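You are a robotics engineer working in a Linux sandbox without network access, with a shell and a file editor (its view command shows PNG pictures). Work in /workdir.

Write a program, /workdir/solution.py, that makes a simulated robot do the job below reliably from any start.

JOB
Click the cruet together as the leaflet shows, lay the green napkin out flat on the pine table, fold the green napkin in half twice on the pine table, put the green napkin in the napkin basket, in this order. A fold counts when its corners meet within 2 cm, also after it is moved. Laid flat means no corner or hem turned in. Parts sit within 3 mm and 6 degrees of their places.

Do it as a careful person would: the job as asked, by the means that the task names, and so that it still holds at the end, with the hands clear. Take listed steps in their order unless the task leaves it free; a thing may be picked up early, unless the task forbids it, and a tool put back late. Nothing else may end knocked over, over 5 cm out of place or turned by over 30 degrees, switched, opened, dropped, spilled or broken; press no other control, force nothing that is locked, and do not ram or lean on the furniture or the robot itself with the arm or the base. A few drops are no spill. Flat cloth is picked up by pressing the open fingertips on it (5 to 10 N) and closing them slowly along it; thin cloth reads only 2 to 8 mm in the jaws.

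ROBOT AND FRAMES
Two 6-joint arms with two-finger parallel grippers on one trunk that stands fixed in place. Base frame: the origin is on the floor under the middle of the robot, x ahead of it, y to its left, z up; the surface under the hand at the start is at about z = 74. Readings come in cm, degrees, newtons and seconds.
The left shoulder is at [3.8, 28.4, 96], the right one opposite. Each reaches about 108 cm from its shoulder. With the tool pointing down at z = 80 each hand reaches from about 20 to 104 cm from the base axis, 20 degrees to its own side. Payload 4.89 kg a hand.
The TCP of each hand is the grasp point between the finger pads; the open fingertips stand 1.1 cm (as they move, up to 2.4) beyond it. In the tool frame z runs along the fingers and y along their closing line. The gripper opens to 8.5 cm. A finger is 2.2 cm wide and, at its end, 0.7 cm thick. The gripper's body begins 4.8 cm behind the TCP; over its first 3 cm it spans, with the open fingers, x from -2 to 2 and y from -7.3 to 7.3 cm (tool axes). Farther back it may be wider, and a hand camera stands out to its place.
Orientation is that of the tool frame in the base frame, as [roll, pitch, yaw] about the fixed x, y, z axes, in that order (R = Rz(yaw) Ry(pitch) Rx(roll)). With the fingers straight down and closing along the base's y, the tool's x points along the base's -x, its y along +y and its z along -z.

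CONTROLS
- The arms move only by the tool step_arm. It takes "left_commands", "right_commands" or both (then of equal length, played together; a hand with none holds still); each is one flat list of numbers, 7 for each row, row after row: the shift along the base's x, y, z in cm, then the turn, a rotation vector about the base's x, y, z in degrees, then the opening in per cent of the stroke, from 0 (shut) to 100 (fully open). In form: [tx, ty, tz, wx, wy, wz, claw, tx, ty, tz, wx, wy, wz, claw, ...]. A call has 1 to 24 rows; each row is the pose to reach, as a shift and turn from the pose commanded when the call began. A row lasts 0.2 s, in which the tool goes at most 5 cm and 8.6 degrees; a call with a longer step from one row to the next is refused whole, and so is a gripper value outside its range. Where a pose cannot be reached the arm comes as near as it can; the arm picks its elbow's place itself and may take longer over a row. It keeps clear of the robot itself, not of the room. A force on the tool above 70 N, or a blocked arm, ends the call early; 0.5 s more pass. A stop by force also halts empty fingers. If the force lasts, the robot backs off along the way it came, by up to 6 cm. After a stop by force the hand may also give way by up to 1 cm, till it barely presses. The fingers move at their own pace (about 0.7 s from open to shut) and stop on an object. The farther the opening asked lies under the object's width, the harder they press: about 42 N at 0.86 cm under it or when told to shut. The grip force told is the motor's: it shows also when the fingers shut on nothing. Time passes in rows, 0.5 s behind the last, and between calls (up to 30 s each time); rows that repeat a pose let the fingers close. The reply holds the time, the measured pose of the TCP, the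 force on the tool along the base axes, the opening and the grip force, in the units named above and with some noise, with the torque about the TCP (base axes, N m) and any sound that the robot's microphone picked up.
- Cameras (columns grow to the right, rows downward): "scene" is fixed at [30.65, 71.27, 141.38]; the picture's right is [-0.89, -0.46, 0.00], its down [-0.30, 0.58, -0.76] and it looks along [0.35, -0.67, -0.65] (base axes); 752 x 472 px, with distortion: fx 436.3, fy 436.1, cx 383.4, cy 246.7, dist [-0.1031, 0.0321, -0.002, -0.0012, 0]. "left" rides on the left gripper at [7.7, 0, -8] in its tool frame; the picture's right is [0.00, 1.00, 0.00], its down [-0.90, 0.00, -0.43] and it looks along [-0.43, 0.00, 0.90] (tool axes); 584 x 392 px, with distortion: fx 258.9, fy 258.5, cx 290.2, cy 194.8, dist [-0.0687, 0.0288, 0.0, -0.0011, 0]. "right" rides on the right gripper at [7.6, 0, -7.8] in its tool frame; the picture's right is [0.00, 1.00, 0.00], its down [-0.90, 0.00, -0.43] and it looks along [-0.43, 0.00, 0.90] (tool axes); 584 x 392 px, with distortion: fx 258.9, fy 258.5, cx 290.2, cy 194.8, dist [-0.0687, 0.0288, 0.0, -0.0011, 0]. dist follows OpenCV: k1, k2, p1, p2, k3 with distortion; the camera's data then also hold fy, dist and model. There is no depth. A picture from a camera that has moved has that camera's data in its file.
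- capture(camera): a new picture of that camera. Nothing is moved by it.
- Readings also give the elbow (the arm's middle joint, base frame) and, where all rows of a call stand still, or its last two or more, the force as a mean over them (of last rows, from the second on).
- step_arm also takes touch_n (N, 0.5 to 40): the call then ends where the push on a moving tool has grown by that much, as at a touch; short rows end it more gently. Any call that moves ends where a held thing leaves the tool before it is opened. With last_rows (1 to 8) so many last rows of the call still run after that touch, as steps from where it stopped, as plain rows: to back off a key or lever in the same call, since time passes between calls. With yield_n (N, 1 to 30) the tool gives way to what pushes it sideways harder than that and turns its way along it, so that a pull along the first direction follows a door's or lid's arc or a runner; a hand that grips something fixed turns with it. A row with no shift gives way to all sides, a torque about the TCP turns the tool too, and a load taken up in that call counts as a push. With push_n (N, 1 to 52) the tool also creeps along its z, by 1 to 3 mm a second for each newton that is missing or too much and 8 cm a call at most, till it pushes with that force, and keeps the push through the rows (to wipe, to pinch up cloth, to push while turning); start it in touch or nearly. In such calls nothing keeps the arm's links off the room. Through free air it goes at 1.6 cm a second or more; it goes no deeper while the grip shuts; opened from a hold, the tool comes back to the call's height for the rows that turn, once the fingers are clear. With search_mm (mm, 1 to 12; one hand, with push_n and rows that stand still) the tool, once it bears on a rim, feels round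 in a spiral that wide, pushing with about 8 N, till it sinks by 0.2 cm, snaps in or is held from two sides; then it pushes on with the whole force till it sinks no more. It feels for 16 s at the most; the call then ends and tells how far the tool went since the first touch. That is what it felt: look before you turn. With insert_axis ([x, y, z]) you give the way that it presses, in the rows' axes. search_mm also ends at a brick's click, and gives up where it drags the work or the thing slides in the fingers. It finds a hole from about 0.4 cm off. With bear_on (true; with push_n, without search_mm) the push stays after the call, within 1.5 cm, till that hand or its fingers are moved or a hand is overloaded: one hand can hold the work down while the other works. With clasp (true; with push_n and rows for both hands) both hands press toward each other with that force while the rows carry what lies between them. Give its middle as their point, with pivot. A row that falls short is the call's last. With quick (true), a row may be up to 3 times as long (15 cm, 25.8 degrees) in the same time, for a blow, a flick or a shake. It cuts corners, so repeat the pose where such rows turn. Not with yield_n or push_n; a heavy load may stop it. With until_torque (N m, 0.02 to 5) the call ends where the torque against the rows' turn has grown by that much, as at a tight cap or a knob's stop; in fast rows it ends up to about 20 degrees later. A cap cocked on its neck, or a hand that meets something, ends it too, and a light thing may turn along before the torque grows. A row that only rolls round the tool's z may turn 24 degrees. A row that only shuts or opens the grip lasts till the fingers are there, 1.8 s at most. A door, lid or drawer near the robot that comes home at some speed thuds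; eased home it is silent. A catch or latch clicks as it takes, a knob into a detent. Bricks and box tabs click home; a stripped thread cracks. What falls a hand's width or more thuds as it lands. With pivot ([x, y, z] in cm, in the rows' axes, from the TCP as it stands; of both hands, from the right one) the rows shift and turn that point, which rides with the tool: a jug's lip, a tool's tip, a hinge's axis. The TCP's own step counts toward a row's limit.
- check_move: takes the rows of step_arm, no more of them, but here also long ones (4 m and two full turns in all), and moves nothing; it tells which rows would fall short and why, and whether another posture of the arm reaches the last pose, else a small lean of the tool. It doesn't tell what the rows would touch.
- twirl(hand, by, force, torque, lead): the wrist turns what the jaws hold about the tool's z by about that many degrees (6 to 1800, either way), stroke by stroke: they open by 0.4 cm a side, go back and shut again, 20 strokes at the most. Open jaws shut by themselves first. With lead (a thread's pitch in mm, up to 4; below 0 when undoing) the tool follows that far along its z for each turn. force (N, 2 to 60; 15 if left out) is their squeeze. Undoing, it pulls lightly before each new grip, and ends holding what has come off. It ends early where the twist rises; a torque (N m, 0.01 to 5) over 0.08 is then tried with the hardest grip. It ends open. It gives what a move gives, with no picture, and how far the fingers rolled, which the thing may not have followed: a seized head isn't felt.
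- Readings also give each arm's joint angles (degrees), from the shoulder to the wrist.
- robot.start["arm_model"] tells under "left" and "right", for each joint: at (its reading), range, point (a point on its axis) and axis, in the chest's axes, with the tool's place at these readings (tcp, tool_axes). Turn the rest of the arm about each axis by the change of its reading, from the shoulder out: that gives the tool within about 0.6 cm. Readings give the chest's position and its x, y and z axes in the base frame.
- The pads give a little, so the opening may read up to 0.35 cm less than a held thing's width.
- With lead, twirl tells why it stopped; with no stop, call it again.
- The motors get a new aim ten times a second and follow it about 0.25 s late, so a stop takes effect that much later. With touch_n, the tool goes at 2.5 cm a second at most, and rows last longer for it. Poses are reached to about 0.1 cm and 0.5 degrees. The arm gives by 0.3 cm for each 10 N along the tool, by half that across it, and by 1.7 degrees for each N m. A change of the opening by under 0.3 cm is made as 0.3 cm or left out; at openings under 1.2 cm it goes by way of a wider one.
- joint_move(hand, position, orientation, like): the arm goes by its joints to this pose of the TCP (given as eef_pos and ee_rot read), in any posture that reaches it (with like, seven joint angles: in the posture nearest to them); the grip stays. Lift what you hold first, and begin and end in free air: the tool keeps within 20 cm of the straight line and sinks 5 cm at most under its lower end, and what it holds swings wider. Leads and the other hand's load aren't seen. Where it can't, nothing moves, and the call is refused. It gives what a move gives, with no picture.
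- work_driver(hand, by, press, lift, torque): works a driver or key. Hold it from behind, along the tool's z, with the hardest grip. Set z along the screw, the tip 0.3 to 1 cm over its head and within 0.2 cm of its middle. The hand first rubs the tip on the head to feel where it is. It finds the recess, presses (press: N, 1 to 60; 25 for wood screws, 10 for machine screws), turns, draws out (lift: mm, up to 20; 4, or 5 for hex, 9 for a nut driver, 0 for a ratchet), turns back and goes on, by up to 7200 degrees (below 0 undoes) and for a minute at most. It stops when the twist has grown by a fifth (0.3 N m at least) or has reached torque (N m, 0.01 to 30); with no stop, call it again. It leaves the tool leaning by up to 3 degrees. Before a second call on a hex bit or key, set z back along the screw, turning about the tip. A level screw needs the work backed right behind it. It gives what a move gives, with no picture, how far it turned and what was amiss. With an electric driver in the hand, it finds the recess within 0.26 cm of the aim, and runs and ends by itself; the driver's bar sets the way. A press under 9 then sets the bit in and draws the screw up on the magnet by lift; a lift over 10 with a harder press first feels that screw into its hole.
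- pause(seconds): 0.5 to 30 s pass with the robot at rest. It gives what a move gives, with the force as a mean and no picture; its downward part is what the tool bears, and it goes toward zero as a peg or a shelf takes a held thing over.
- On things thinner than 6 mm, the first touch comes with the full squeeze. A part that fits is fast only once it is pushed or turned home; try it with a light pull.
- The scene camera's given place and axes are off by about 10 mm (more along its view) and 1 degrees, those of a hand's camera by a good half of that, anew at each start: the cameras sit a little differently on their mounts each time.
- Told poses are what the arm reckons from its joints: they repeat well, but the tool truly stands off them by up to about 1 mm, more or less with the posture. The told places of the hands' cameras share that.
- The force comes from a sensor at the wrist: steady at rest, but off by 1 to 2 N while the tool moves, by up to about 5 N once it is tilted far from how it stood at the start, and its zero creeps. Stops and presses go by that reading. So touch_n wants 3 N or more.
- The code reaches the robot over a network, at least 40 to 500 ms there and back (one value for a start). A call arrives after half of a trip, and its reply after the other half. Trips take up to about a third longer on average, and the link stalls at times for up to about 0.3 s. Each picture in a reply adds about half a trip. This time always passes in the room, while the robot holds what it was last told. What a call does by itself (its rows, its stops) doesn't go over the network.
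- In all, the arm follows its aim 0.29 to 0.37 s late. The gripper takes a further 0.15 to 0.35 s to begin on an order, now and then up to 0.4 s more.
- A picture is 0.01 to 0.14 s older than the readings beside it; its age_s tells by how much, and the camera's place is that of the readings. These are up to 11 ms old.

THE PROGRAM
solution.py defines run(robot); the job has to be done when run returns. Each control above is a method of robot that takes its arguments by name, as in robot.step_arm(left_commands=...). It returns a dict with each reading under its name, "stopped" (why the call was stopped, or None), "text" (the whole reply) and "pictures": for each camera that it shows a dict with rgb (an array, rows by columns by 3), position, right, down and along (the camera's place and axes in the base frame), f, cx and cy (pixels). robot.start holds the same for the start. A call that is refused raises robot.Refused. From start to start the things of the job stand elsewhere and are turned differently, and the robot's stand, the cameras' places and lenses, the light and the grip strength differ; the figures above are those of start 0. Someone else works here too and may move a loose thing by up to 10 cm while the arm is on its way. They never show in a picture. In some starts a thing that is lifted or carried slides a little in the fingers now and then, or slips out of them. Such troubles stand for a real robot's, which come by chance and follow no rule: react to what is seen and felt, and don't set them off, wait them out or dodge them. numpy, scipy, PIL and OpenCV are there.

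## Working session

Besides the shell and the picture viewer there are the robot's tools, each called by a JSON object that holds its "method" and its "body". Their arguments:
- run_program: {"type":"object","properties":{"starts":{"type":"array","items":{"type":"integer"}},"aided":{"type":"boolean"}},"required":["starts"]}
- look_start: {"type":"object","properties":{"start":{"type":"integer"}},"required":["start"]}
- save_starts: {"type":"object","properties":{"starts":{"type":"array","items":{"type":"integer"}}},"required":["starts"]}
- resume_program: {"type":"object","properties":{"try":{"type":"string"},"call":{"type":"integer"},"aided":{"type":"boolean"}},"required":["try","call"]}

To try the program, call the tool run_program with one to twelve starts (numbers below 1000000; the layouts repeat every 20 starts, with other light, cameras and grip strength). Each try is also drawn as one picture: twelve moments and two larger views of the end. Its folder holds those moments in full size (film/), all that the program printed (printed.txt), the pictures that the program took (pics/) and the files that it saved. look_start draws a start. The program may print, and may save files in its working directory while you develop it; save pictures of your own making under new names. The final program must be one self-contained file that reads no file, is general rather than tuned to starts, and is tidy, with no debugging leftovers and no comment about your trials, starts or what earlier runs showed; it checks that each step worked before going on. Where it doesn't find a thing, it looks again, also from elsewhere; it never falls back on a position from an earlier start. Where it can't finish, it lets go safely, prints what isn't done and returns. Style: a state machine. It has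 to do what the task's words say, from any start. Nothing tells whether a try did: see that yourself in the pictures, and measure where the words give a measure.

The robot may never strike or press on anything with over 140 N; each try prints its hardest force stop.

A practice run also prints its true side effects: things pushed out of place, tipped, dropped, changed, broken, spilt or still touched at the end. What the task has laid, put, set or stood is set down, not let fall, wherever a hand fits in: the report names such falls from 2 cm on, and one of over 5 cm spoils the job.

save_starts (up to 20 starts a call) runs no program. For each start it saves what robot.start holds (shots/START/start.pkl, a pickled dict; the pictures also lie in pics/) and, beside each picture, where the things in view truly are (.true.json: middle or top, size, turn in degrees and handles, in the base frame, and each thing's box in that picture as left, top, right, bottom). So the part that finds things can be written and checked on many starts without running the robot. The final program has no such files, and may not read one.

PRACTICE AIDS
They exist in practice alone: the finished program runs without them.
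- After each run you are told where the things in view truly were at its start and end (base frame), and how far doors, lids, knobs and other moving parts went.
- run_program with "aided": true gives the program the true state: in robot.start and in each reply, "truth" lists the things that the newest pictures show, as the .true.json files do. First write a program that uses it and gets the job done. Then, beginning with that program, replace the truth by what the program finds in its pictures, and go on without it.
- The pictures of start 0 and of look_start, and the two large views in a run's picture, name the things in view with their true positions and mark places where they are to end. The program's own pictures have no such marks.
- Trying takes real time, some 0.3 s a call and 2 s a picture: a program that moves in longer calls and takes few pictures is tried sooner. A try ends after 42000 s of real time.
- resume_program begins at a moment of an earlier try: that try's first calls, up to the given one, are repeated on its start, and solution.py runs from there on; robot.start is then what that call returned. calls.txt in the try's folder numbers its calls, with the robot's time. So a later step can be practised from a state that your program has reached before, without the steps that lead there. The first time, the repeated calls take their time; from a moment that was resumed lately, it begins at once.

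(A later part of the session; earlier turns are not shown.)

```bash
cd /workdir; python3 -c "
import cv2, numpy as np
a=cv2.imread('shots/2/pics/000_scene.png')[20:290,470:740]
b=cv2.imread('shots/14/pics/000_scene.png')[50:320,470:740]
cv2.imwrite('v/a.png',cv2.resize(np.hstack([a,b]),None,fx=3,fy=3,interpolation=cv2.INTER_CUBIC))
"
```

```text
(no output)
```

View /workdir/v/a.png

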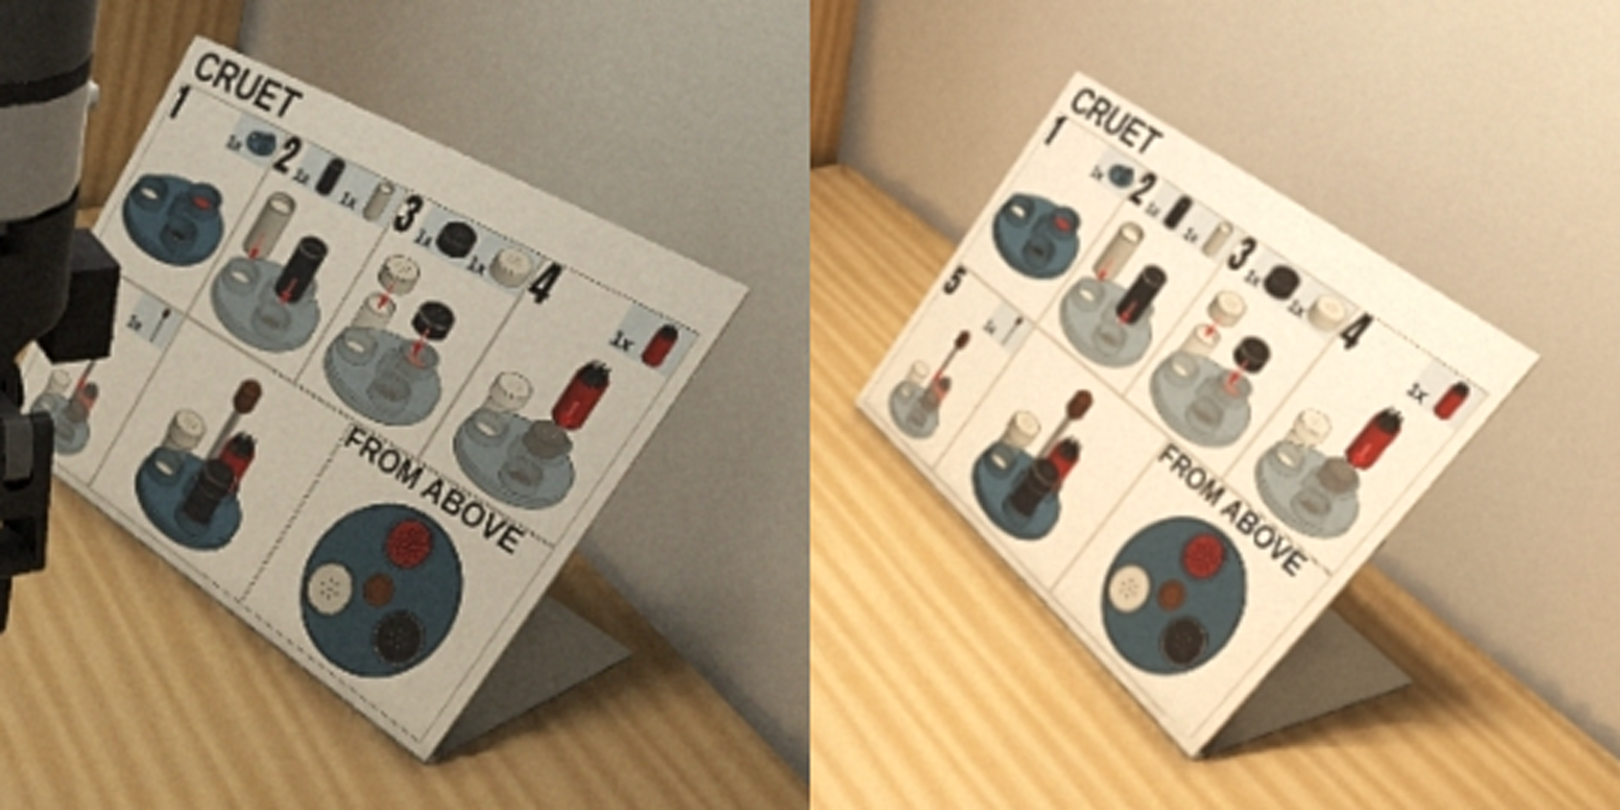

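```bash
cd /workdir; mkdir -p src; cat > src/x0.py <<'EOF'
import numpy as np, time, pickle
from scipy.spatial.transform import Rotation as Rot
def Rdown(yaw=0,pitch=0):
    return Rot.from_euler('z',yaw,degrees=True).as_matrix()@Rot.from_euler('y',pitch,degrees=True).as_matrix()@np.diag([-1.,1,-1])
class B:
    def __init__(s,robot): s.r=robot; s.o=robot.start
    def pose(s,h): return np.array(s.o[h+'_eef_pos']),Rot.from_euler('xyz',s.o[h+'_ee_rot'],degrees=True).as_matrix()
    def go(s,h,p,R,g=100,**k):
        while True:
            p0,R0=s.pose(h); d=np.array(p)-p0; w=Rot.from_matrix(R@R0.T).as_rotvec(degrees=True)
            n=int(max(1,np.ceil(np.linalg.norm(d)/4),np.ceil(np.linalg.norm(w)/8)))
            rows=[]
            for i in range(1,min(n,24)+1): rows+=list(d*i/n)+list(w*i/n)+[g]
            t=time.time()
            s.o=s.r.step_arm(**{h+'_commands':[float(x) for x in rows]},**k)
            print('go',n,time.time()-t,s.o['time'],s.o['stopped'],list(s.o.get('pictures',{})),s.o[h+'_eef_pos'],s.o[h+'_ee_rot'])
            if n<=24 or s.o['stopped']: return
    def cap(s,c):
        t=time.time(); o=s.r.capture(camera=c); print('cap',time.time()-t,list(o.keys())); return o
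def run(robot):
    b=B(robot)
    print(dir(robot))
    b.go('right',[62,-35,92],Rdown(0,25.5)); print(b.o['text']); o=b.cap('right'); print(o['text'])
    b.go('right',[66,-35,92],Rdown(0,0)); b.cap('right')
    b.go('right',[50,-35,84],Rdown(0,-25)); b.cap('right')
    b.go('right',[50,-35,95],Rdown(0,0))
    b.go('left',[60,30,105],Rdown(0,0))
    b.go('right',[58,-12.3,95],Rdown(0,25.5))
    b.go('right',[58,-12.3,81],Rdown(0,25.5)); b.cap('right')
    b.go('right',[54,-12.3,81],Rdown(0,-10)); b.cap('right')
    b.go('right',[60,-20,100],Rdown(0,0))
    b.go('right',[82,-5,100],Rdown(0,-35)); b.cap('right')
    b.go('right',[60,-30,105],Rdown(0,0))
    b.go('left',[64,8,95],Rdown(0,25.5)); b.cap('left')
    b.cap('scene')
EOF
cp src/x0.py solution.py
```

```text
(no output)
```

{"method": "run_program", "body": {"starts": [0], "aided": true}}

```text
start 0: the program ran to its end; ended at 24 s after 20 calls; force stops 0; side effects: none; picture: runs/002_start0/film.png
truly, at the start (base frame, cm): cruet stand middle [55.7, -12.3, 75.5], turned -4.0 degrees; cruet salt pot middle [63.7, -38.4, 76.9], turned -92.0 degrees; cruet pepper pot middle [63.9, -31.6, 76.9], turned -92.0 degrees; pick holder middle [71.2, -38.7, 77.1], turned -92.0 degrees; cruet handle middle [71.4, -31.9, 80.4], turned -92.0 degrees; white cruet top middle [56.4, -31.3, 75.1], turned -92.0 degrees; black cruet top middle [56.2, -38.1, 75.1], turned -92.0 degrees; green napkin middle [62.0, 8.2, 75.6], its own corners [[72.2, 11.2, 75.0], [68.3, 0.2, 74.1], [66.8, 0.4, 77.2], [47.0, 13.9, 74.1]], 38% lying open; pine table top [87.5, -20.5, 74.0], turned -90.0 degrees; linen basket top [59.5, 32.0, 74.5], turned -92.0 degrees; cruet tray middle [63.8, -35.0, 75.7],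 turned -92.0 degrees; napkin basket middle [59.5, 32.0, 76.0], turned -92.0 degrees
truly, at the end (base frame, cm): cruet stand middle [55.7, -12.3, 75.5], turned -4.0 degrees; cruet salt pot middle [63.7, -38.4, 76.9], turned -92.0 degrees; cruet pepper pot middle [63.9, -31.6, 76.9], turned -92.0 degrees; pick holder middle [71.2, -38.7, 77.1], turned -92.0 degrees; cruet handle middle [71.4, -31.9, 80.4], turned -92.0 degrees; white cruet top middle [56.4, -31.3, 75.1], turned -92.0 degrees; black cruet top middle [56.2, -38.1, 75.1], turned -92.0 degrees; green napkin middle [62.0, 8.2, 75.6], its own corners [[72.2, 11.2, 75.0], [68.3, 0.2, 74.1], [66.8, 0.4, 77.2], [47.0, 13.9, 74.1]], 38% lying open; pine table top [87.5, -20.5, 74.0], turned -90.0 degrees; linen basket top [59.5, 32.0, 74.5], turned -92.0 degrees; cruet tray middle [63.8, -35.0, 75.7], turned -92.0 degrees; napkin basket middle [59.5, 32.0, 76.0], turned -92.0 degrees
lt__', '__module__', '__ne__', '__new__', '__reduce__', '__reduce_ex__', '__repr__', '__setattr__', '__sizeof__', '__static_attributes__', '__str__', '__subclasshook__', '__weakref__', '_answer', '_n', 'start']
go 5 2.7686259746551514 1.8 None [] [62.01, -35.06, 92.05] [-179.9, -25.6, 179.9]
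time: 1.8
left_eef_pos: [60.4, 19.6, 109.89]
left_ee_rot: [-180.0, 0.0, -180.0]
left_ft_force: [0.4, 0.1, 0.4]
left_torque: [-0.04, 0.07, 0.0]
left_gripper_width: 8.51
left_grasp_force: 0.2
left_joint angles: [9.2, 11.2, 0.0, 84.1, 95.2, 90.0, 9.2]
left_elbow: [14.03, 39.98, 137.7]
right_eef_pos: [62.01, -35.06, 92.05]
right_ee_rot: [-179.9, -25.6, 179.9]
right_ft_force: [-0.4, 0.4, -0.2]
right_torque: [-0.07, -0.05, 0.05]
right_gripper_width: 8.51
right_grasp_force: 0.1
right_joint angles: [-5.6, 28.5, 0.0, 84.2, 87.3, 92.5, -5.0]
right_elbow: [26.31, -43.3, 133.29]
right joints allow a turn about the tool's z of: [180.0, -170.0]
chest position: [-0.0, -0.01, 95.99]
chest axes: [[1.0, 0.0, 0.0], [0.0, 1.0, 0.0], [0.0, 0.0, 1.0]]
cap 1.0453674793243408 ['stopped', 'text', 'taken', 'truth', 'pictures']
taken
go 4 2.5416629314422607 3.5 None [] [65.99, -34.98, 92.0] [-180.0, 0.1, 180.0]
cap 0.9027023315429688 ['stopped', 'text', 'taken', 'truth', 'pictures']
go 5 2.73095440864563 5.5 None [] [49.92, -34.96, 84.0] [-179.8, 25.1, -179.9]
cap 1.371415138244629 ['stopped', 'text', 'taken', 'truth', 'pictures']
go 4 2.88240122795105 7.4 None [] [50.0, -35.03, 95.01] [179.9, -0.1, 180.0]
go 3 2.1239635944366455 8.8 None [] [60.0, 29.99, 105.06] [-179.8, 0.0, -180.0]
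go 7 3.5011069774627686 11.1 None [] [58.06, -12.28, 94.9] [-180.0, -25.7, -179.8]
go 4 3.021177053451538 12.7 None [] [58.05, -12.3, 81.06] [-180.0, -25.4, 179.8]
cap 1.0012104511260986 ['stopped', 'text', 'taken', 'truth', 'pictures']
go 5 2.8377573490142822 14.6 None [] [53.94, -12.28, 81.0] [179.9, 9.9, 179.8]
cap 0.9445278644561768 ['stopped', 'text', 'taken', 'truth', 'pictures']
go 6 3.091677188873291 16.8 None [] [59.95, -20.02, 99.98] [179.9, 0.2, -179.7]
go 7 4.3509063720703125 19.0 None [] [81.99, -5.01, 100.07] [-179.6, 34.8, -179.9]
cap 0.9537310600280762 ['stopped', 'text', 'taken', 'truth', 'pictures']
go 9 4.303002595901489 21.8 None [] [60.1, -29.94, 104.94] [179.6, 0.2, 179.9]
go 7 4.144208192825317 24.1 None [] [63.94, 7.96, 94.97] [179.7, -25.4, -180.0]
cap 0.957451343536377 ['stopped', 'text', 'taken', 'truth', 'pictures']
cap 1.165637731552124 ['stopped', 'text', 'taken', 'truth', 'pictures']
```

```bash
cd /workdir; ls -R runs/002_start0; cat runs/002_start0/calls.txt | head -30; python3 -c "
import cv2,glob,numpy as np
f=sorted(glob.glob('runs/002_start0/pics/*.png')); f=[x for x in f if '000_' not in x and 'scene' not in x]; print(f)
ims=[cv2.resize(cv2.imread(x),None,fx=1.5,fy=1.5,interpolation=cv2.INTER_CUBIC) for x in f]
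cv2.imwrite('v/a.png',np.vstack([np.hstack(ims[0:2]),np.hstack(ims[2:4])]))
cv2.imwrite('v/b.png',np.vstack([np.hstack(ims[4:6]),np.hstack([ims[6],ims[6]*0])]))
"
```

```text
runs/002_start0:
calls.txt
film
film.png
pics
printed.txt
solution.py

runs/002_start0/film:
00_0s.png
01_5s.png
02_5s.png
03_11s.png
04_11s.png
05_17s.png
06_17s.png
07_22s.png
08_22s.png
09_24s.png
10_24s.png
11_24s.png

runs/002_start0/pics:
000_left.json
000_left.png
000_right.json
000_right.png
000_scene.json
000_scene.png
002_right.json
002_right.png
004_right.json
004_right.png
007_right.json
007_right.png
013_right.json
013_right.png
015_right.json
015_right.png
019_right.json
019_right.png
023_left.json
023_left.png
024_scene.json
024_scene.png
1 1.8 s step_arm
2 1.9 s capture
3 3.5 s step_arm
4 3.6 s capture
5 5.5 s step_arm
6 5.6 s capture
7 7.4 s step_arm
8 8.8 s step_arm
9 11.1 s step_arm
10 12.7 s step_arm
11 12.8 s capture
12 14.6 s step_arm
13 14.8 s capture
14 16.8 s step_arm
15 19.0 s step_arm
16 19.1 s capture
17 21.8 s step_arm
18 24.1 s step_arm
19 24.2 s capture
20 24.4 s capture
['runs/002_start0/pics/002_right.png', 'runs/002_start0/pics/004_right.png', 'runs/002_start0/pics/007_right.png', 'runs/002_start0/pics/013_right.png', 'runs/002_start0/pics/015_right.png', 'runs/002_start0/pics/019_right.png', 'runs/002_start0/pics/023_left.png']
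```

View /workdir/v/a.png

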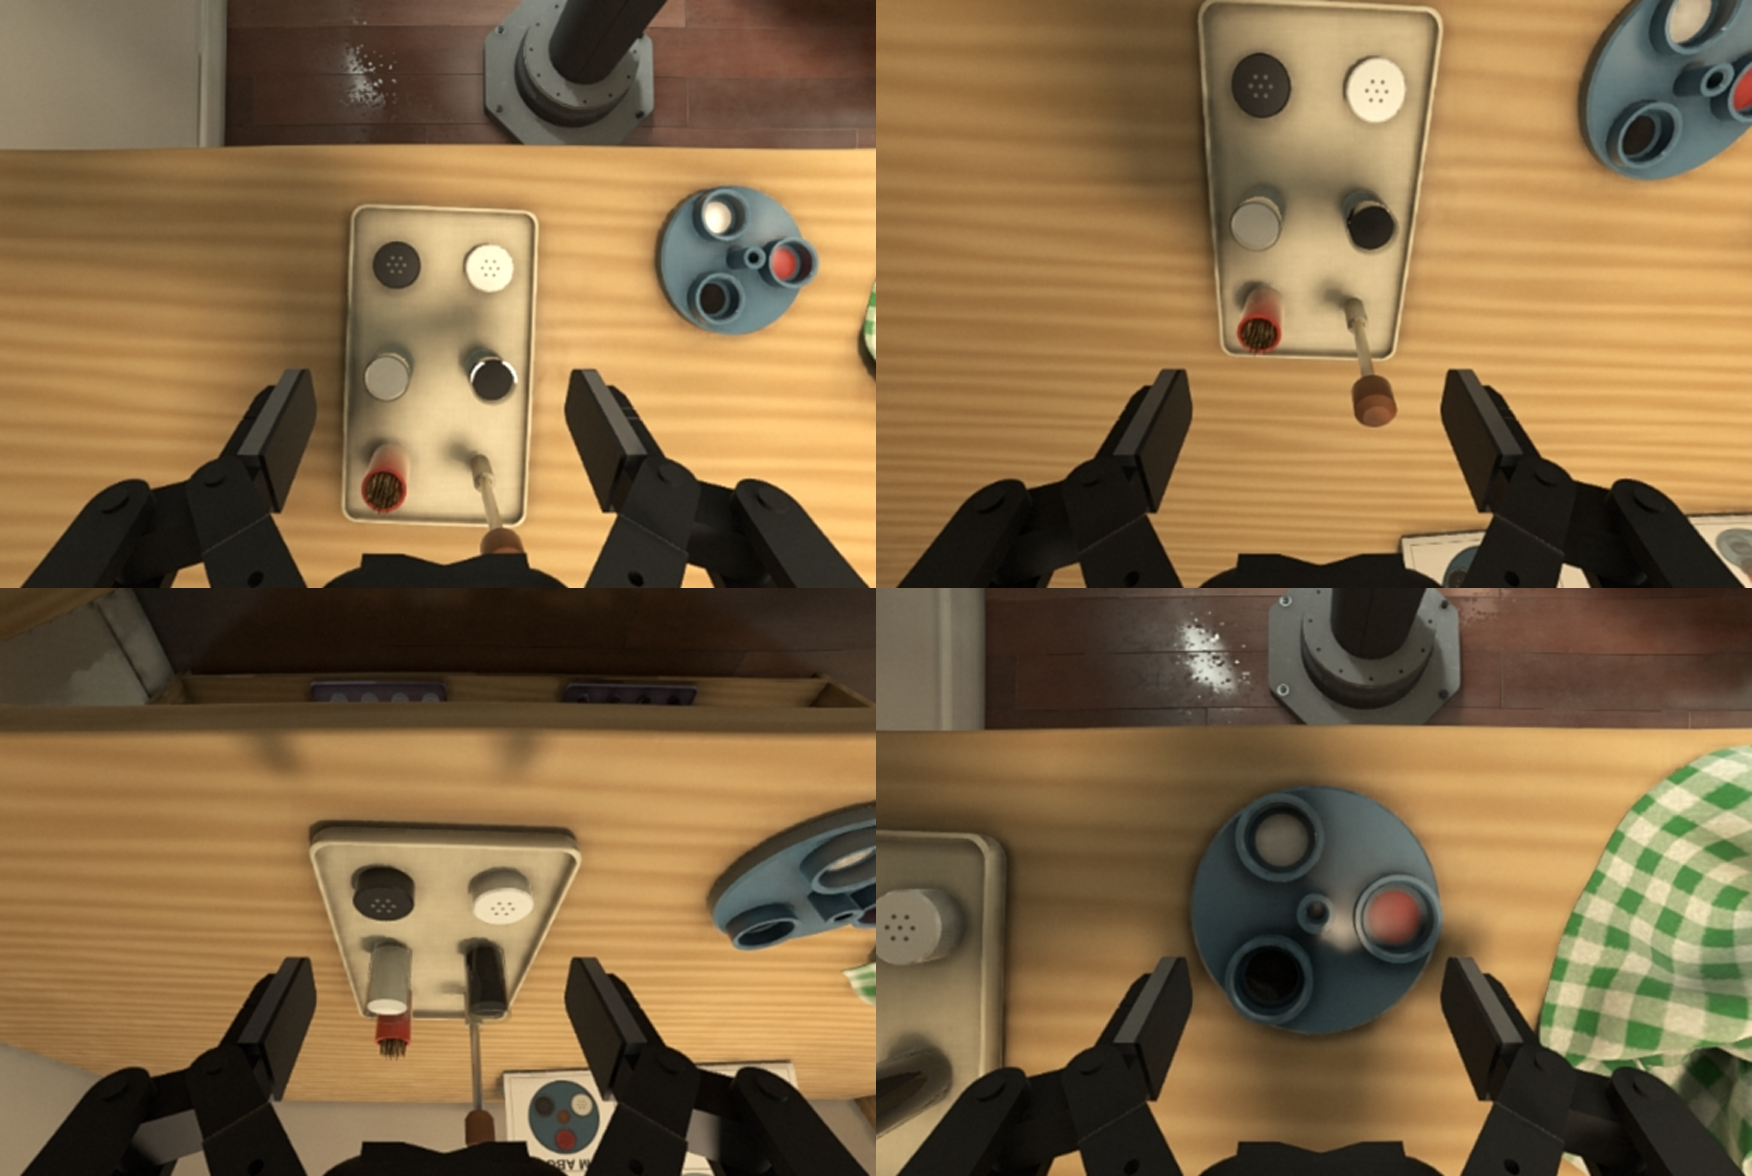

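View /workdir/v/b.png

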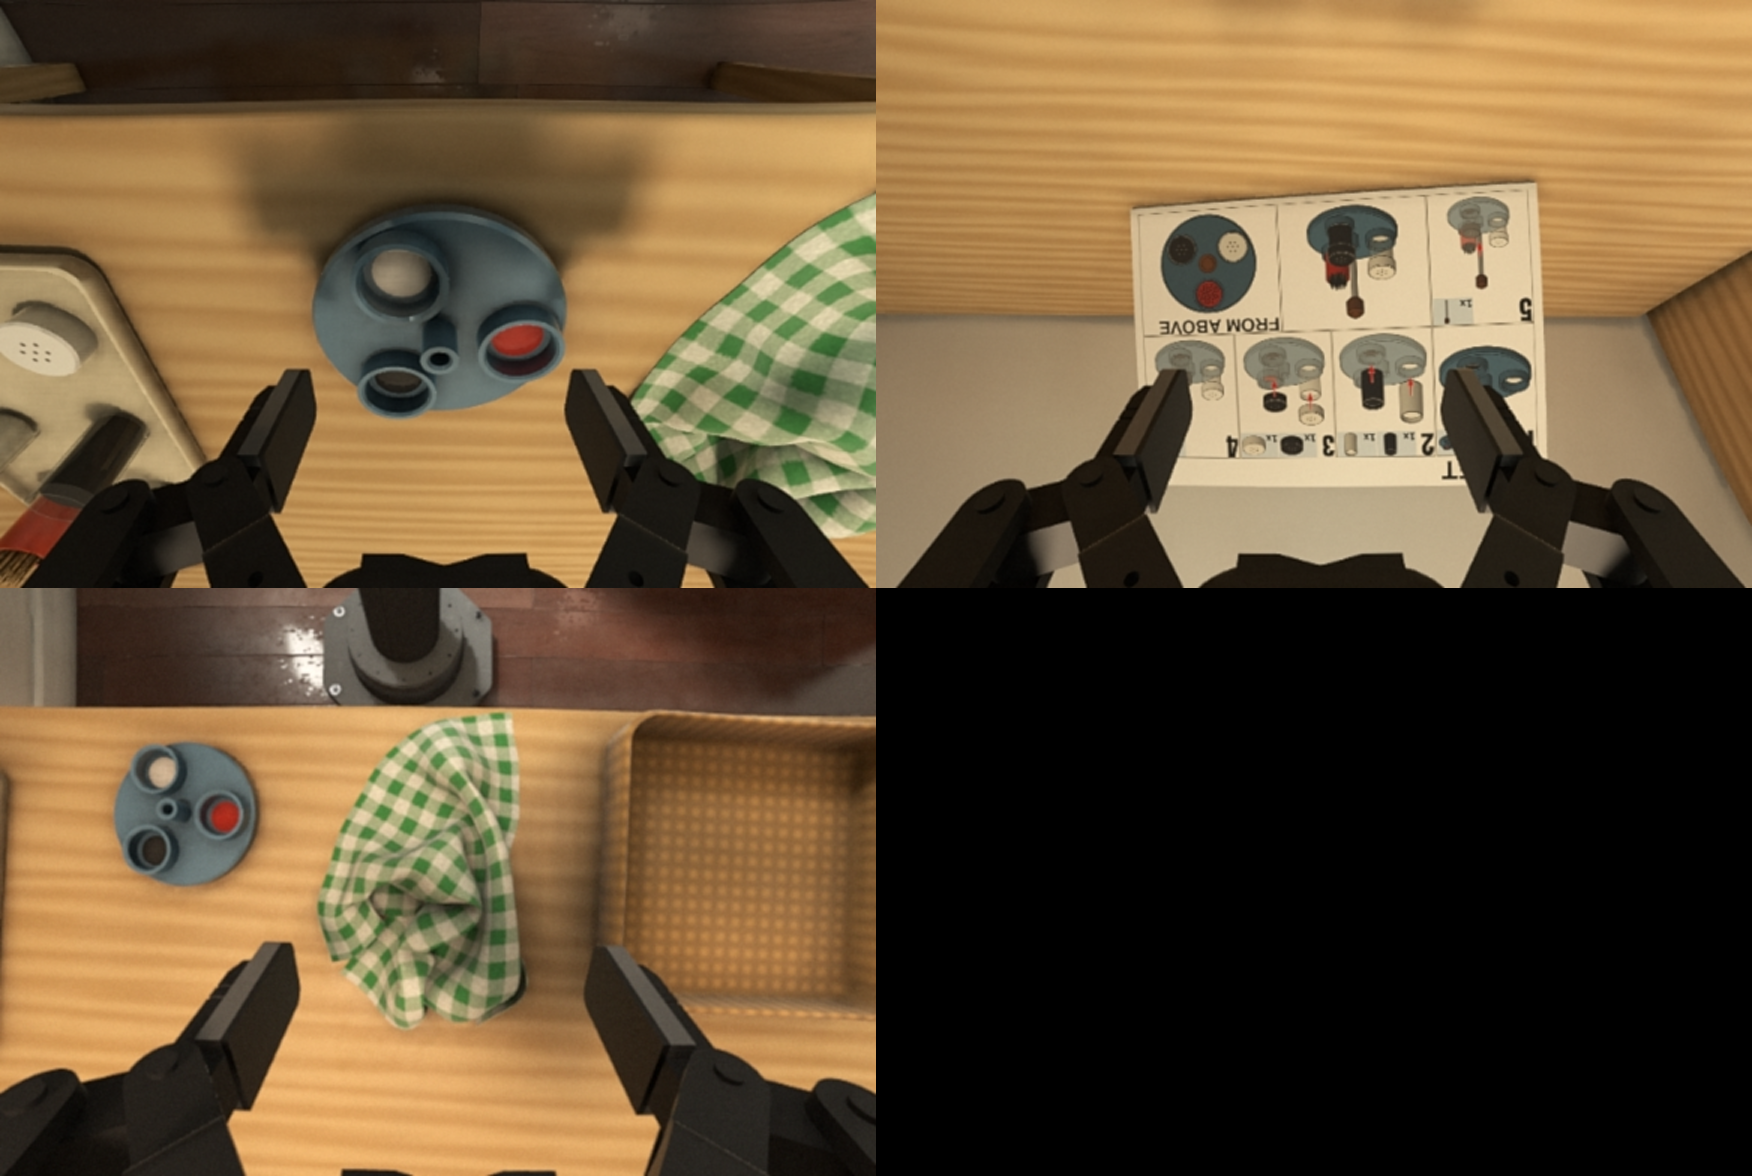

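```bash
cd /workdir; mkdir -p tools; cat > tools/cam.py <<'EOF'
import numpy as np, cv2, json
def load(path):
    d=json.load(open(path.replace('.png','.json'))); d['rgb']=cv2.imread(path)[:,:,::-1].copy(); return d
def project(c,P):
    R=np.array([c['right'],c['down'],c['along']]); q=(np.asarray(P,float)-np.array(c['position']))@R.T
    x=q[...,0]/q[...,2]; y=q[...,1]/q[...,2]; k1,k2,p1,p2,k3=c['dist']; r=x*x+y*y; s=1+k1*r+k2*r*r+k3*r**3
    u=c['f']*(x*s+2*p1*x*y+p2*(r+2*x*x))+c['cx']; v=c['fy']*(y*s+p1*(r+2*y*y)+2*p2*x*y)+c['cy']
    bad=(q[...,2]<=0)|(r>3); u=np.where(bad,-1e4,u)
    return np.stack([u,v],-1)
def top(c,x0,x1,y0,y1,z=74,s=8,grid=True):
    X,Y=np.meshgrid(np.arange(x1,x0,-1/s),np.arange(y1,y0,-1/s),indexing='ij')
    uv=project(c,np.stack([X,Y,X*0+z],-1)).astype(np.float32)
    im=cv2.remap(c['rgb'][:,:,::-1],uv[...,0],uv[...,1],cv2.INTER_CUBIC).copy()
    if grid:
        for x in range(int(np.ceil(x0/10))*10,int(x1),10):
            r=int((x1-x)*s); cv2.line(im,(0,r),(im.shape[1],r),(255,0,0),1); cv2.putText(im,str(x),(2,r-2),0,.4,(255,0,0))
        for y in range(int(np.ceil(y0/10))*10,int(y1),10):
            r=int((y1-y)*s); cv2.line(im,(r,0),(r,im.shape[0]),(255,0,0),1); cv2.putText(im,str(y),(r+2,10),0,.4,(255,0,0))
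    return im
EOF
python3 -c "
import sys; sys.path.insert(0,'tools')
from cam import *
a=top(load('shots/7/pics/000_scene.png'),25,120,-105,50,s=7)
cv2.imwrite('v/a.png',a)
"
```

```text
(no output)
```

View /workdir/v/a.png

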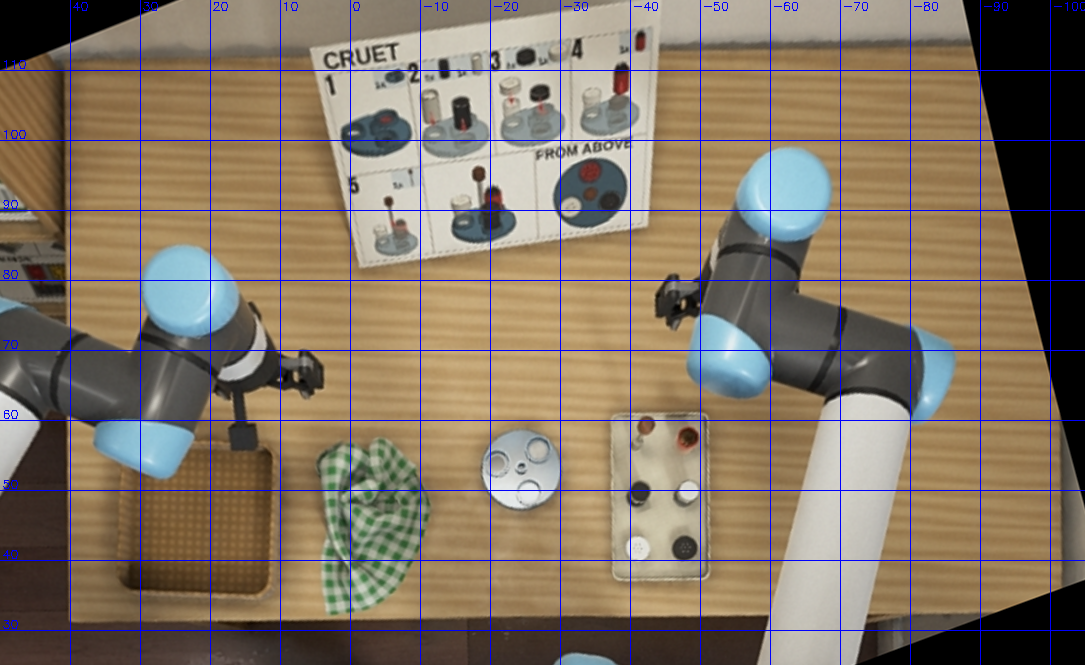

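```bash
cd /workdir
cat > src/dev_base.py <<'EOF'
import numpy as np, time, pickle
from scipy.spatial.transform import Rotation as Rot
def Rdown(yaw=0,pitch=0):
    return Rot.from_euler('z',yaw,degrees=True).as_matrix()@Rot.from_euler('y',pitch,degrees=True).as_matrix()@np.diag([-1.,1,-1])
def tip(w): return 1.1+np.sqrt(5.715**2-(w/2-0.6)**2)-4.398
class B:
    def __init__(s,robot):
        s.r=robot; s.o=robot.start; s.T={}; s.note(robot.start)
        if 'left_eef_pos' not in s.o: s.o=robot.pause(seconds=0.5)
        s.cmd={h:s.pose(h) for h in('left','right')}; s.g={h:(s.o[h+'_gripper_width'] if s.o[h+'_grasp_force']<5 else 0) for h in s.cmd}
        s.t0=time.time()
    def note(s,o):
        t=o.get('truth')
        if t:
            for x in (t['things'] if isinstance(t,dict) else t): s.T[x['name']]=x
    def pose(s,h): return np.array(s.o[h+'_eef_pos']),Rot.from_euler('xyz',s.o[h+'_ee_rot'],degrees=True).as_matrix()
    def path(s,tg,v=20,hold=0,tag='',gv=None,**k):
        """tg: hand -> list of (p,R,g) waypoints; v cm/s"""
        hs=list(tg); cur={h:(*s.cmd[h],s.g[h]) for h in hs}; rows={h:[] for h in hs}
        for i in range(len(tg[hs[0]])):
            nx={h:tuple(cur[h][j] if tg[h][i][j] is None else tg[h][i][j] for j in range(3)) for h in hs}
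            n=1
            for h in hs:
                n=max(n,np.linalg.norm(np.array(nx[h][0])-cur[h][0])/(v*.2),Rot.from_matrix(nx[h][1]@cur[h][1].T).magnitude()*57.3/8)
                if gv: n=max(n,abs(nx[h][2]-cur[h][2])/(gv*.2))
            n=int(np.ceil(n-1e-6))
            for h in hs:
                w=Rot.from_matrix(nx[h][1]@cur[h][1].T).as_rotvec()
                for j in range(1,n+1):
                    f=j/n; rows[h].append((cur[h][0]+(np.array(nx[h][0])-cur[h][0])*f,Rot.from_rotvec(w*f).as_matrix()@cur[h][1],cur[h][2]+(nx[h][2]-cur[h][2])*f if gv else nx[h][2]))
                cur[h]=rows[h][-1]
        for h in hs: rows[h]+=[rows[h][-1]]*hold
        for a in range(0,len(rows[hs[0]]),24):
            args={}
            for h in hs:
                p0,R0=s.cmd[h]; L=[]
                for p,R,g in rows[h][a:a+24]: L+=list(p-p0)+list(Rot.from_matrix(R@R0.T).as_rotvec(degrees=True))+[min(100,max(0,g/8.5*100))]
                args[h+'_commands']=[float(x) for x in L]; s.cmd[h]=(p,R); s.g[h]=g
            s.o=s.r.step_arm(**args,**k)
            if s.o['stopped'] or 'push_n' in k or 'yield_n' in k:
                for h in hs: s.cmd[h]=(s.pose(h)[0],s.cmd[h][1])
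            if s.o['stopped']: break
        s.show(hs,tag); return s.o
    def show(s,hs,tag):
        o=s.o; extra=[l for l in o['text'].split('\n') if not l.startswith(('left','right','chest','time'))]
        print(f"#{s.r._n if hasattr(s.r,'_n') else ''} {tag} t={o['time']} real={time.time()-s.t0:.0f}",*[f"{h[0]} {o[h+'_eef_pos']} F{o[h+'_ft_force']} w{o[h+'_gripper_width']} g{o[h+'_grasp_force']}" for h in hs],o['stopped'] or '',extra or '')
    def go(s,h,p=None,R=None,g=None,**k): return s.path({h:[(p,R,g)]},**k)
    def by(s,h,d,g=None,**k): return s.go(h,s.cmd[h][0]+np.array(d),None,g,**k)
    def cap(s,c):
        o=s.r.capture(camera=c); s.note(o); return o['pictures'][c]
    def nap(s,c='scene',tag=''):
        s.cap(c); n=s.T['green napkin']; print('  NAP',tag,n['own_corners'],'open',n['lies_open'],'top',n['top_z'],{k:v for k,v in n.items() if k not in('name','centre','corners','top_z','own_corners','lies_open','box')}); return np.array(n['own_corners'])
EOF
cat > src/x1.py <<'EOF'
def run(robot):
    b=B(robot); T=b.T
    s=np.array(T['cruet stand']['centre']); t=np.array(T['cruet tray']['centre'])
    # table height by touch
    b.go('right',[s[0]+14,s[1],95],Rdown(),0)
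    b.go('right',[s[0]+14,s[1],78])
    b.go('right',[s[0]+14,s[1],75],v=2,touch_n=4,tag='touch')
    print(b.o['text'])
    b.by('right',[0,0,0],hold=2,tag='hold')
    b.by('right',[0,0,10],g=2.5)
    b.go('right',[s[0],s[1],84],Rdown(),2.5)
    b.go('right',[s[0],s[1],78.6],v=3,touch_n=5,tag='down')
    b.go('right',g=0,tag='grip',hold=2)
    b.by('right',[0,0,2],v=5,tag='lift',hold=3)
    b.cap('scene'); print(T['cruet stand'])
    b.path({'right':[([t[0]+20,s[1],81],None,None),([t[0]+20,t[1]-17,81],None,None),([t[0],t[1]-17,81],None,None)]},v=15)
    b.by('right',[0,0,-4],v=2,touch_n=4,tag='set')
    b.go('right',g=3,hold=2); b.by('right',[0,0,15]); b.cap('right'); print(T['cruet stand'])
    # napkin pinch
    c=b.nap()
    p4=c[3,:2]+[2.5,-2]; p2=c[1,:2]+[-2,2]
    b.path({'left':[([*p4,90],Rdown(0),4)],'right':[([*(p2+[0,-20]),95],Rdown(0),4)]})
    b.go('left',[*p4,77.5]); b.go('left',[*p4,75],v=2,touch_n=4,tag='touch')
    b.go('left',hold=3,push_n=7,tag='push')
    b.go('left',g=0,gv=2,hold=3,push_n=7,tag='pinch')
    b.nap('left'); b.by('left',[0,0,3],v=5,tag='lift'); b.nap('left')
    b.by('left',[0,0,45],v=10,tag='lift'); b.nap(); b.cap('right')
    b.go('left',hold=10); b.nap()
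EOF
cat src/dev_base.py src/x1.py > solution.py
```

```text
(no output)
```

{"method": "run_program", "body": {"starts": [0], "aided": true}}

```text
start 0: the program ran to its end; ended at 58 s after 30 calls; force stops 0; side effects: check napkin is still touched; picture: runs/003_start0/film.png
truly, at the start (base frame, cm): cruet stand middle [55.7, -12.3, 75.5], turned -4.0 degrees; cruet salt pot middle [63.7, -38.4, 76.9], turned -92.0 degrees; cruet pepper pot middle [63.9, -31.6, 76.9], turned -92.0 degrees; pick holder middle [71.2, -38.7, 77.1], turned -92.0 degrees; cruet handle middle [71.4, -31.9, 80.4], turned -92.0 degrees; white cruet top middle [56.4, -31.3, 75.1], turned -92.0 degrees; black cruet top middle [56.2, -38.1, 75.1], turned -92.0 degrees; green napkin middle [62.0, 8.2, 75.6], its own corners [[72.2, 11.2, 75.0], [68.3, 0.2, 74.1], [66.8, 0.4, 77.2], [47.0, 13.9, 74.1]], 38% lying open; pine table top [87.5, -20.5, 74.0], turned -90.0 degrees; linen basket top [59.5, 32.0, 74.5], turned -92.0 degrees; cruet tray middle [63.8, -35.0, 75.7], turned -92.0 degrees; napkin basket middle [59.5, 32.0, 76.0], turned -92.0 degrees
truly, at the end (base frame, cm): cruet stand middle [63.8, -52.0, 75.5], turned -4.0 degrees; cruet salt pot middle [63.7, -38.4, 76.9], turned -92.0 degrees; cruet pepper pot middle [63.9, -31.6, 76.9], turned -92.0 degrees; pick holder middle [71.2, -38.7, 77.1], turned -92.0 degrees; cruet handle middle [71.4, -31.9, 80.4], turned -92.0 degrees; white cruet top middle [56.4, -31.3, 75.1], turned -92.0 degrees; black cruet top middle [56.2, -38.1, 75.1], turned -92.0 degrees; green napkin middle [51.9, 11.3, 107.0], its own corners [[48.9, 17.7, 103.8], [56.0, 5.6, 89.7], [46.3, 15.1, 96.6], [48.1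, 14.6, 120.9]], 16% lying open; pine table top [87.5, -20.5, 74.0], turned -90.0 degrees; linen basket top [59.5, 32.0, 74.5], turned -92.0 degrees; cruet tray middle [63.8, -35.0, 75.7], turned -92.0 degrees
1] F[0.0, 0.3, -3.0] w1.6 g41.5  
{'name': 'cruet stand', 'centre': [55.7, -12.3, 77.5], 'size': [11.6, 11.6, 3.0], 'yaw': -4.0, 'tilt': 0, 'foot_top_z': [75.9, 79.0]}
#13  t=24.9 real=69 r [63.78, -52.03, 81.04] F[-0.2, 0.3, -3.0] w1.6 g42.3  
#14 set t=27.2 real=76 r [63.82, -52.0, 78.65] F[0.2, 0.8, -1.6] w1.6 g41.7 stopped in row 8 (right hand): the force on the tool changed by as much as was asked; the commanded pose now lies on the row's line, as far along as the tool got ["stopped in row 8 (right hand): the force on the tool changed by as much as was asked; the commanded pose now lies on the row's line, as far along as the tool got"]
#15  t=29.0 real=83 r [63.82, -52.0, 78.66] F[0.3, 0.1, 0.7] w3.04 g0.0  
#16  t=30.6 real=88 r [63.81, -52.02, 93.68] F[-0.6, 0.5, -0.3] w3.04 g0.0  
{'name': 'cruet stand', 'centre': [63.8, -52.0, 75.5], 'size': [11.6, 11.6, 3.0], 'yaw': -4.0, 'tilt': 0, 'foot_top_z': [74.0, 77.0]}
  NAP  [[72.2, 11.2, 75.0], [68.3, 0.2, 74.1], [66.8, 0.4, 77.2], [47.0, 13.9, 74.1]] open 0.38 top 79.2 {}
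#19  t=33.7 real=96 l [49.46, 11.92, 90.0] F[0.1, 0.0, 0.2] w4.03 g0.0 r [66.34, -17.75, 94.96] F[-0.3, 0.0, -0.1] w4.03 g0.1  
#20  t=35.2 real=101 l [49.53, 11.89, 77.54] F[0.2, -0.3, 0.2] w4.03 g0.0  
#21 touch t=37.0 real=113 l [49.56, 11.92, 76.38] F[-0.3, -0.2, 1.9] w4.03 g0.2 stopped in row 6 (left hand): the force on the tool changed by as much as was asked; the commanded pose now lies on the row's line, as far along as the tool got ["stopped in row 6 (left hand): the force on the tool changed by as much as was asked; the commanded pose now lies on the row's line, as far along as the tool got"]
#22 push t=38.6 real=130 l [49.56, 11.93, 76.36] F[-0.4, -1.2, 8.2] w4.03 g0.8  
#23 pinch t=47.2 real=204 l [49.54, 11.88, 76.54] F[-1.5, -0.1, 8.1] w0.16 g12.5  
  NAP  [[71.4, 10.6, 75.8], [68.4, 0.2, 74.1], [63.9, -3.4, 76.6], [47.2, 12.8, 74.0]] open 0.4 top 79.2 {}
#25 lift t=48.7 real=225 l [49.49, 11.98, 79.27] F[0.1, -0.2, -0.2] w0.16 g12.2  
  NAP  [[71.3, 11.2, 75.8], [68.4, 0.2, 74.1], [63.7, -3.5, 76.6], [47.6, 14.1, 76.0]] open 0.4 top 79.5 {}
#27 lift t=54.3 real=268 l [49.42, 11.93, 124.24] F[0.2, -0.3, -0.5] w0.16 g12.4  
  NAP  [[49.0, 17.9, 103.8], [56.1, 5.5, 89.8], [46.3, 15.1, 96.6], [48.1, 14.6, 120.9]] open 0.16 top 123.5 {}
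#30  t=57.6 real=294 l [49.42, 11.94, 124.25] F[0.0, -0.4, -0.3] w0.16 g12.4  
  NAP  [[49.1, 17.9, 103.8], [55.9, 5.5, 89.7], [46.3, 15.1, 96.6], [48.1, 14.6, 120.9]] open 0.16 top 123.5 {}
```

```bash
cd /workdir; head -c 2500 runs/003_start0/printed.txt; ls runs/003_start0/pics | grep png
```

```text
#2  t=2.0 real=4 r [69.69, -12.24, 94.99] F[0.2, 0.3, 0.2] w0.0 g33.4  
#3  t=3.8 real=7 r [69.7, -12.3, 78.05] F[-0.2, 0.7, 0.7] w0.0 g33.6  
#4 touch t=5.7 real=12 r [69.69, -12.32, 76.37] F[0.1, 0.1, 1.2] w0.0 g33.1 stopped in row 7 (right hand): the force on the tool changed by as much as was asked; the commanded pose now lies on the row's line, as far along as the tool got ["stopped in row 7 (right hand): the force on the tool changed by as much as was asked; the commanded pose now lies on the row's line, as far along as the tool got"]
time: 5.7
left_eef_pos: [60.39, 19.61, 109.9]
left_ee_rot: [-180.0, 0.0, -180.0]
left_ft_force: [-0.2, -0.3, 0.1]
left_torque: [0.05, -0.02, 0.02]
left_gripper_width: 8.51
left_grasp_force: 0.1
left_joint angles: [9.2, 11.2, 0.0, 84.1, 95.2, 90.0, 9.2]
left_elbow: [14.03, 39.98, 137.7]
right_eef_pos: [69.69, -12.32, 76.37]
right_ee_rot: [-179.9, -0.1, -180.0]
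right_ft_force: [0.1, 0.1, 1.2]
right_torque: [-0.02, 0.02, 0.01]
right_gripper_width: 0.0
right_grasp_force: 33.1
right_joint angles: [14.0, 44.2, 0.0, 87.2, 131.1, 90.0, 14.0]
right_elbow: [34.6, -34.2, 126.5]
right joints allow a turn about the tool's z of: [160.0, -190.0]
chest position: [-0.0, -0.01, 95.99]
chest axes: [[1.0, 0.0, 0.0], [0.0, 1.0, 0.0], [0.0, 0.0, 1.0]]
stopped in row 7 (right hand): the force on the tool changed by as much as was asked; the commanded pose now lies on the row's line, as far along as the tool got
#5 hold t=7.1 real=16 r [69.69, -12.32, 76.37] F[-0.3, 0.3, 0.8] w0.0 g33.8  
#6  t=8.5 real=19 r [69.68, -12.3, 86.39] F[0.3, 0.4, 0.2] w2.48 g0.0  
#7  t=10.1 real=22 r [55.71, -12.32, 84.02] F[0.0, 0.4, 0.1] w2.48 g0.1  
#8 down t=13.0 real=29 r [55.73, -12.27, 78.67] F[-0.2, -0.1, 2.4] w2.48 g0.0  
#9 grip t=15.2 real=36 r [55.7, -12.27, 78.64] F[-0.9, 0.0, 0.5] w1.6 g42.1  
#10 lift t=17.0 real=41 r [55.7, -12.29, 80.61] F[0.0, 0.3, -3.0] w1.6 g41.5  
{'name': 'cruet stand', 'centre': [55.7, -12.3, 77.5], 'size': [11.6, 11.6, 3.0], 'yaw': -4.0, 'tilt': 0, 'foot_top_z': [75.9, 79.0]}
#13  t=24.9 real=69 r [63.78, -52.03, 81.04] F[-0.2, 0.3, -3.0] w1.6 g42.3  
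#14 set t=27.2 real=76 r [63.82, -52.0, 78.65] F[0.2, 0.8, -1.6] w1.6 g41.7 stopped in row 8 (right hand): the force on the tool changed by as much as was asked; the commanded pose now lies on the row's line, as far along as the tool got ["stopped in row 8 (right hand): the force on the tool changed by as much as was asked; the commanded pose now lies on the row's line, as far000_left.png
000_right.png
000_scene.png
012_scene.png
020_right.png
021_scene.png
029_left.png
031_left.png
034_scene.png
035_right.png
037_scene.png
```

View /workdir/runs/003_start0/film.png

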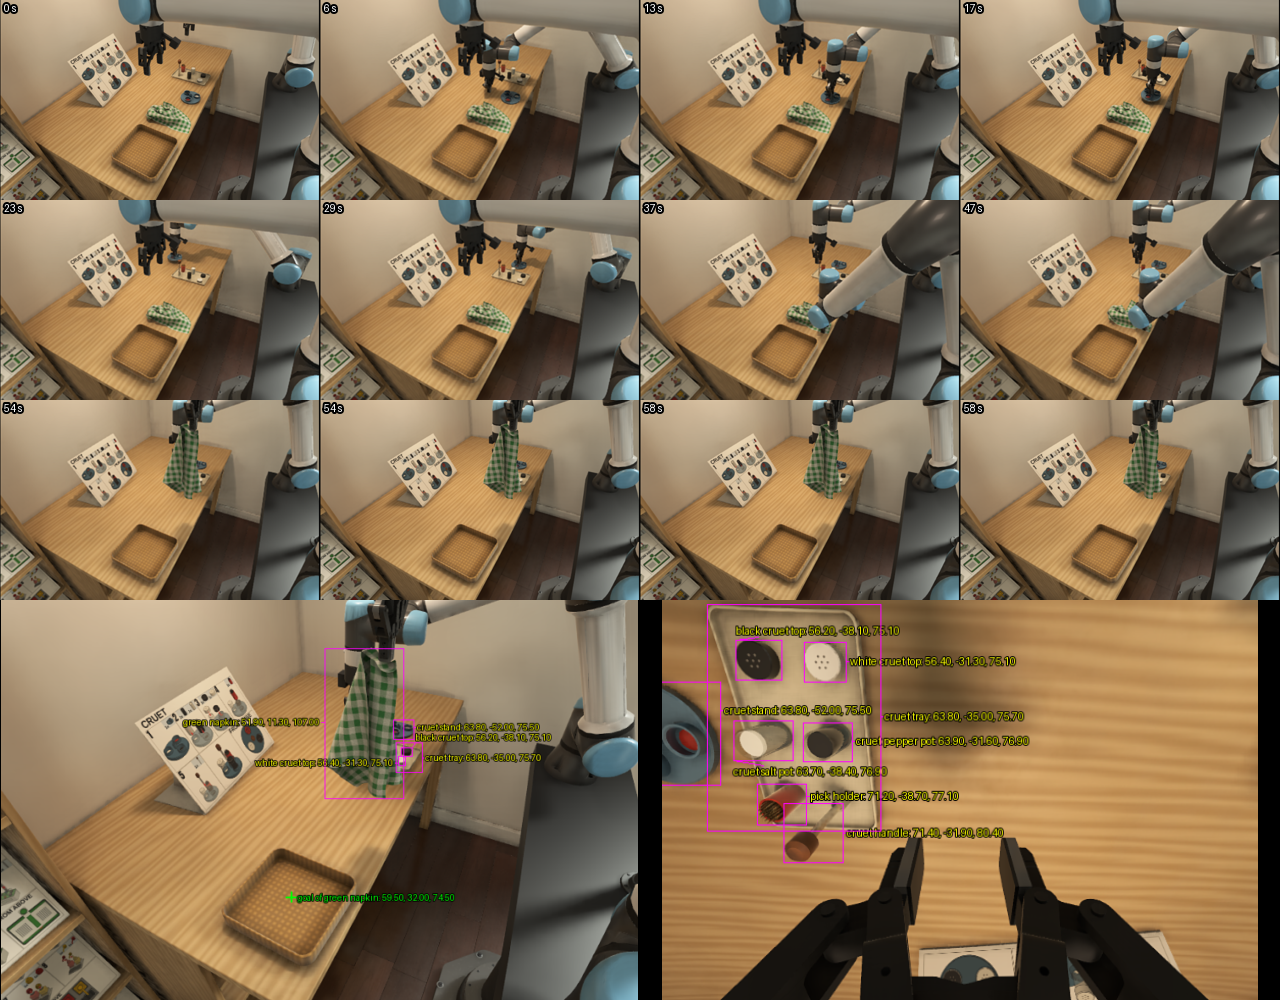

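```bash
cd /workdir; cat > tools/mont.py <<'EOF'
import sys,cv2,glob,numpy as np,os
# usage: mont.py run cols scale names...
run=glob.glob(f'runs/{sys.argv[1]}*')[0]; cols=int(sys.argv[2]); s=float(sys.argv[3])
fs=[]
for n in sys.argv[4:]: fs+=sorted(glob.glob(f'{run}/pics/{n}*.png')) or sorted(glob.glob(f'{run}/{n}*.png'))
ims=[]
for f in fs:
    im=cv2.imread(f); k=s*584/im.shape[1]; im=cv2.resize(im,None,fx=k,fy=k,interpolation=cv2.INTER_AREA if k<1 else cv2.INTER_CUBIC)
    cv2.putText(im,os.path.basename(f)[:-4],(4,14),0,.5,(255,255,0),1); ims.append(im)
H=max(i.shape[0] for i in ims); W=max(i.shape[1] for i in ims)
ims=[cv2.copyMakeBorder(i,0,H-i.shape[0],0,W-i.shape[1],0) for i in ims]
while len(ims)%cols: ims.append(ims[0]*0)
cv2.imwrite('v/a.png',np.vstack([np.hstack(ims[i:i+cols]) for i in range(0,len(ims),cols)]))
EOF
python3 tools/mont.py 003 2 1.2 029 031 037 020
```

```text
(no output)
```

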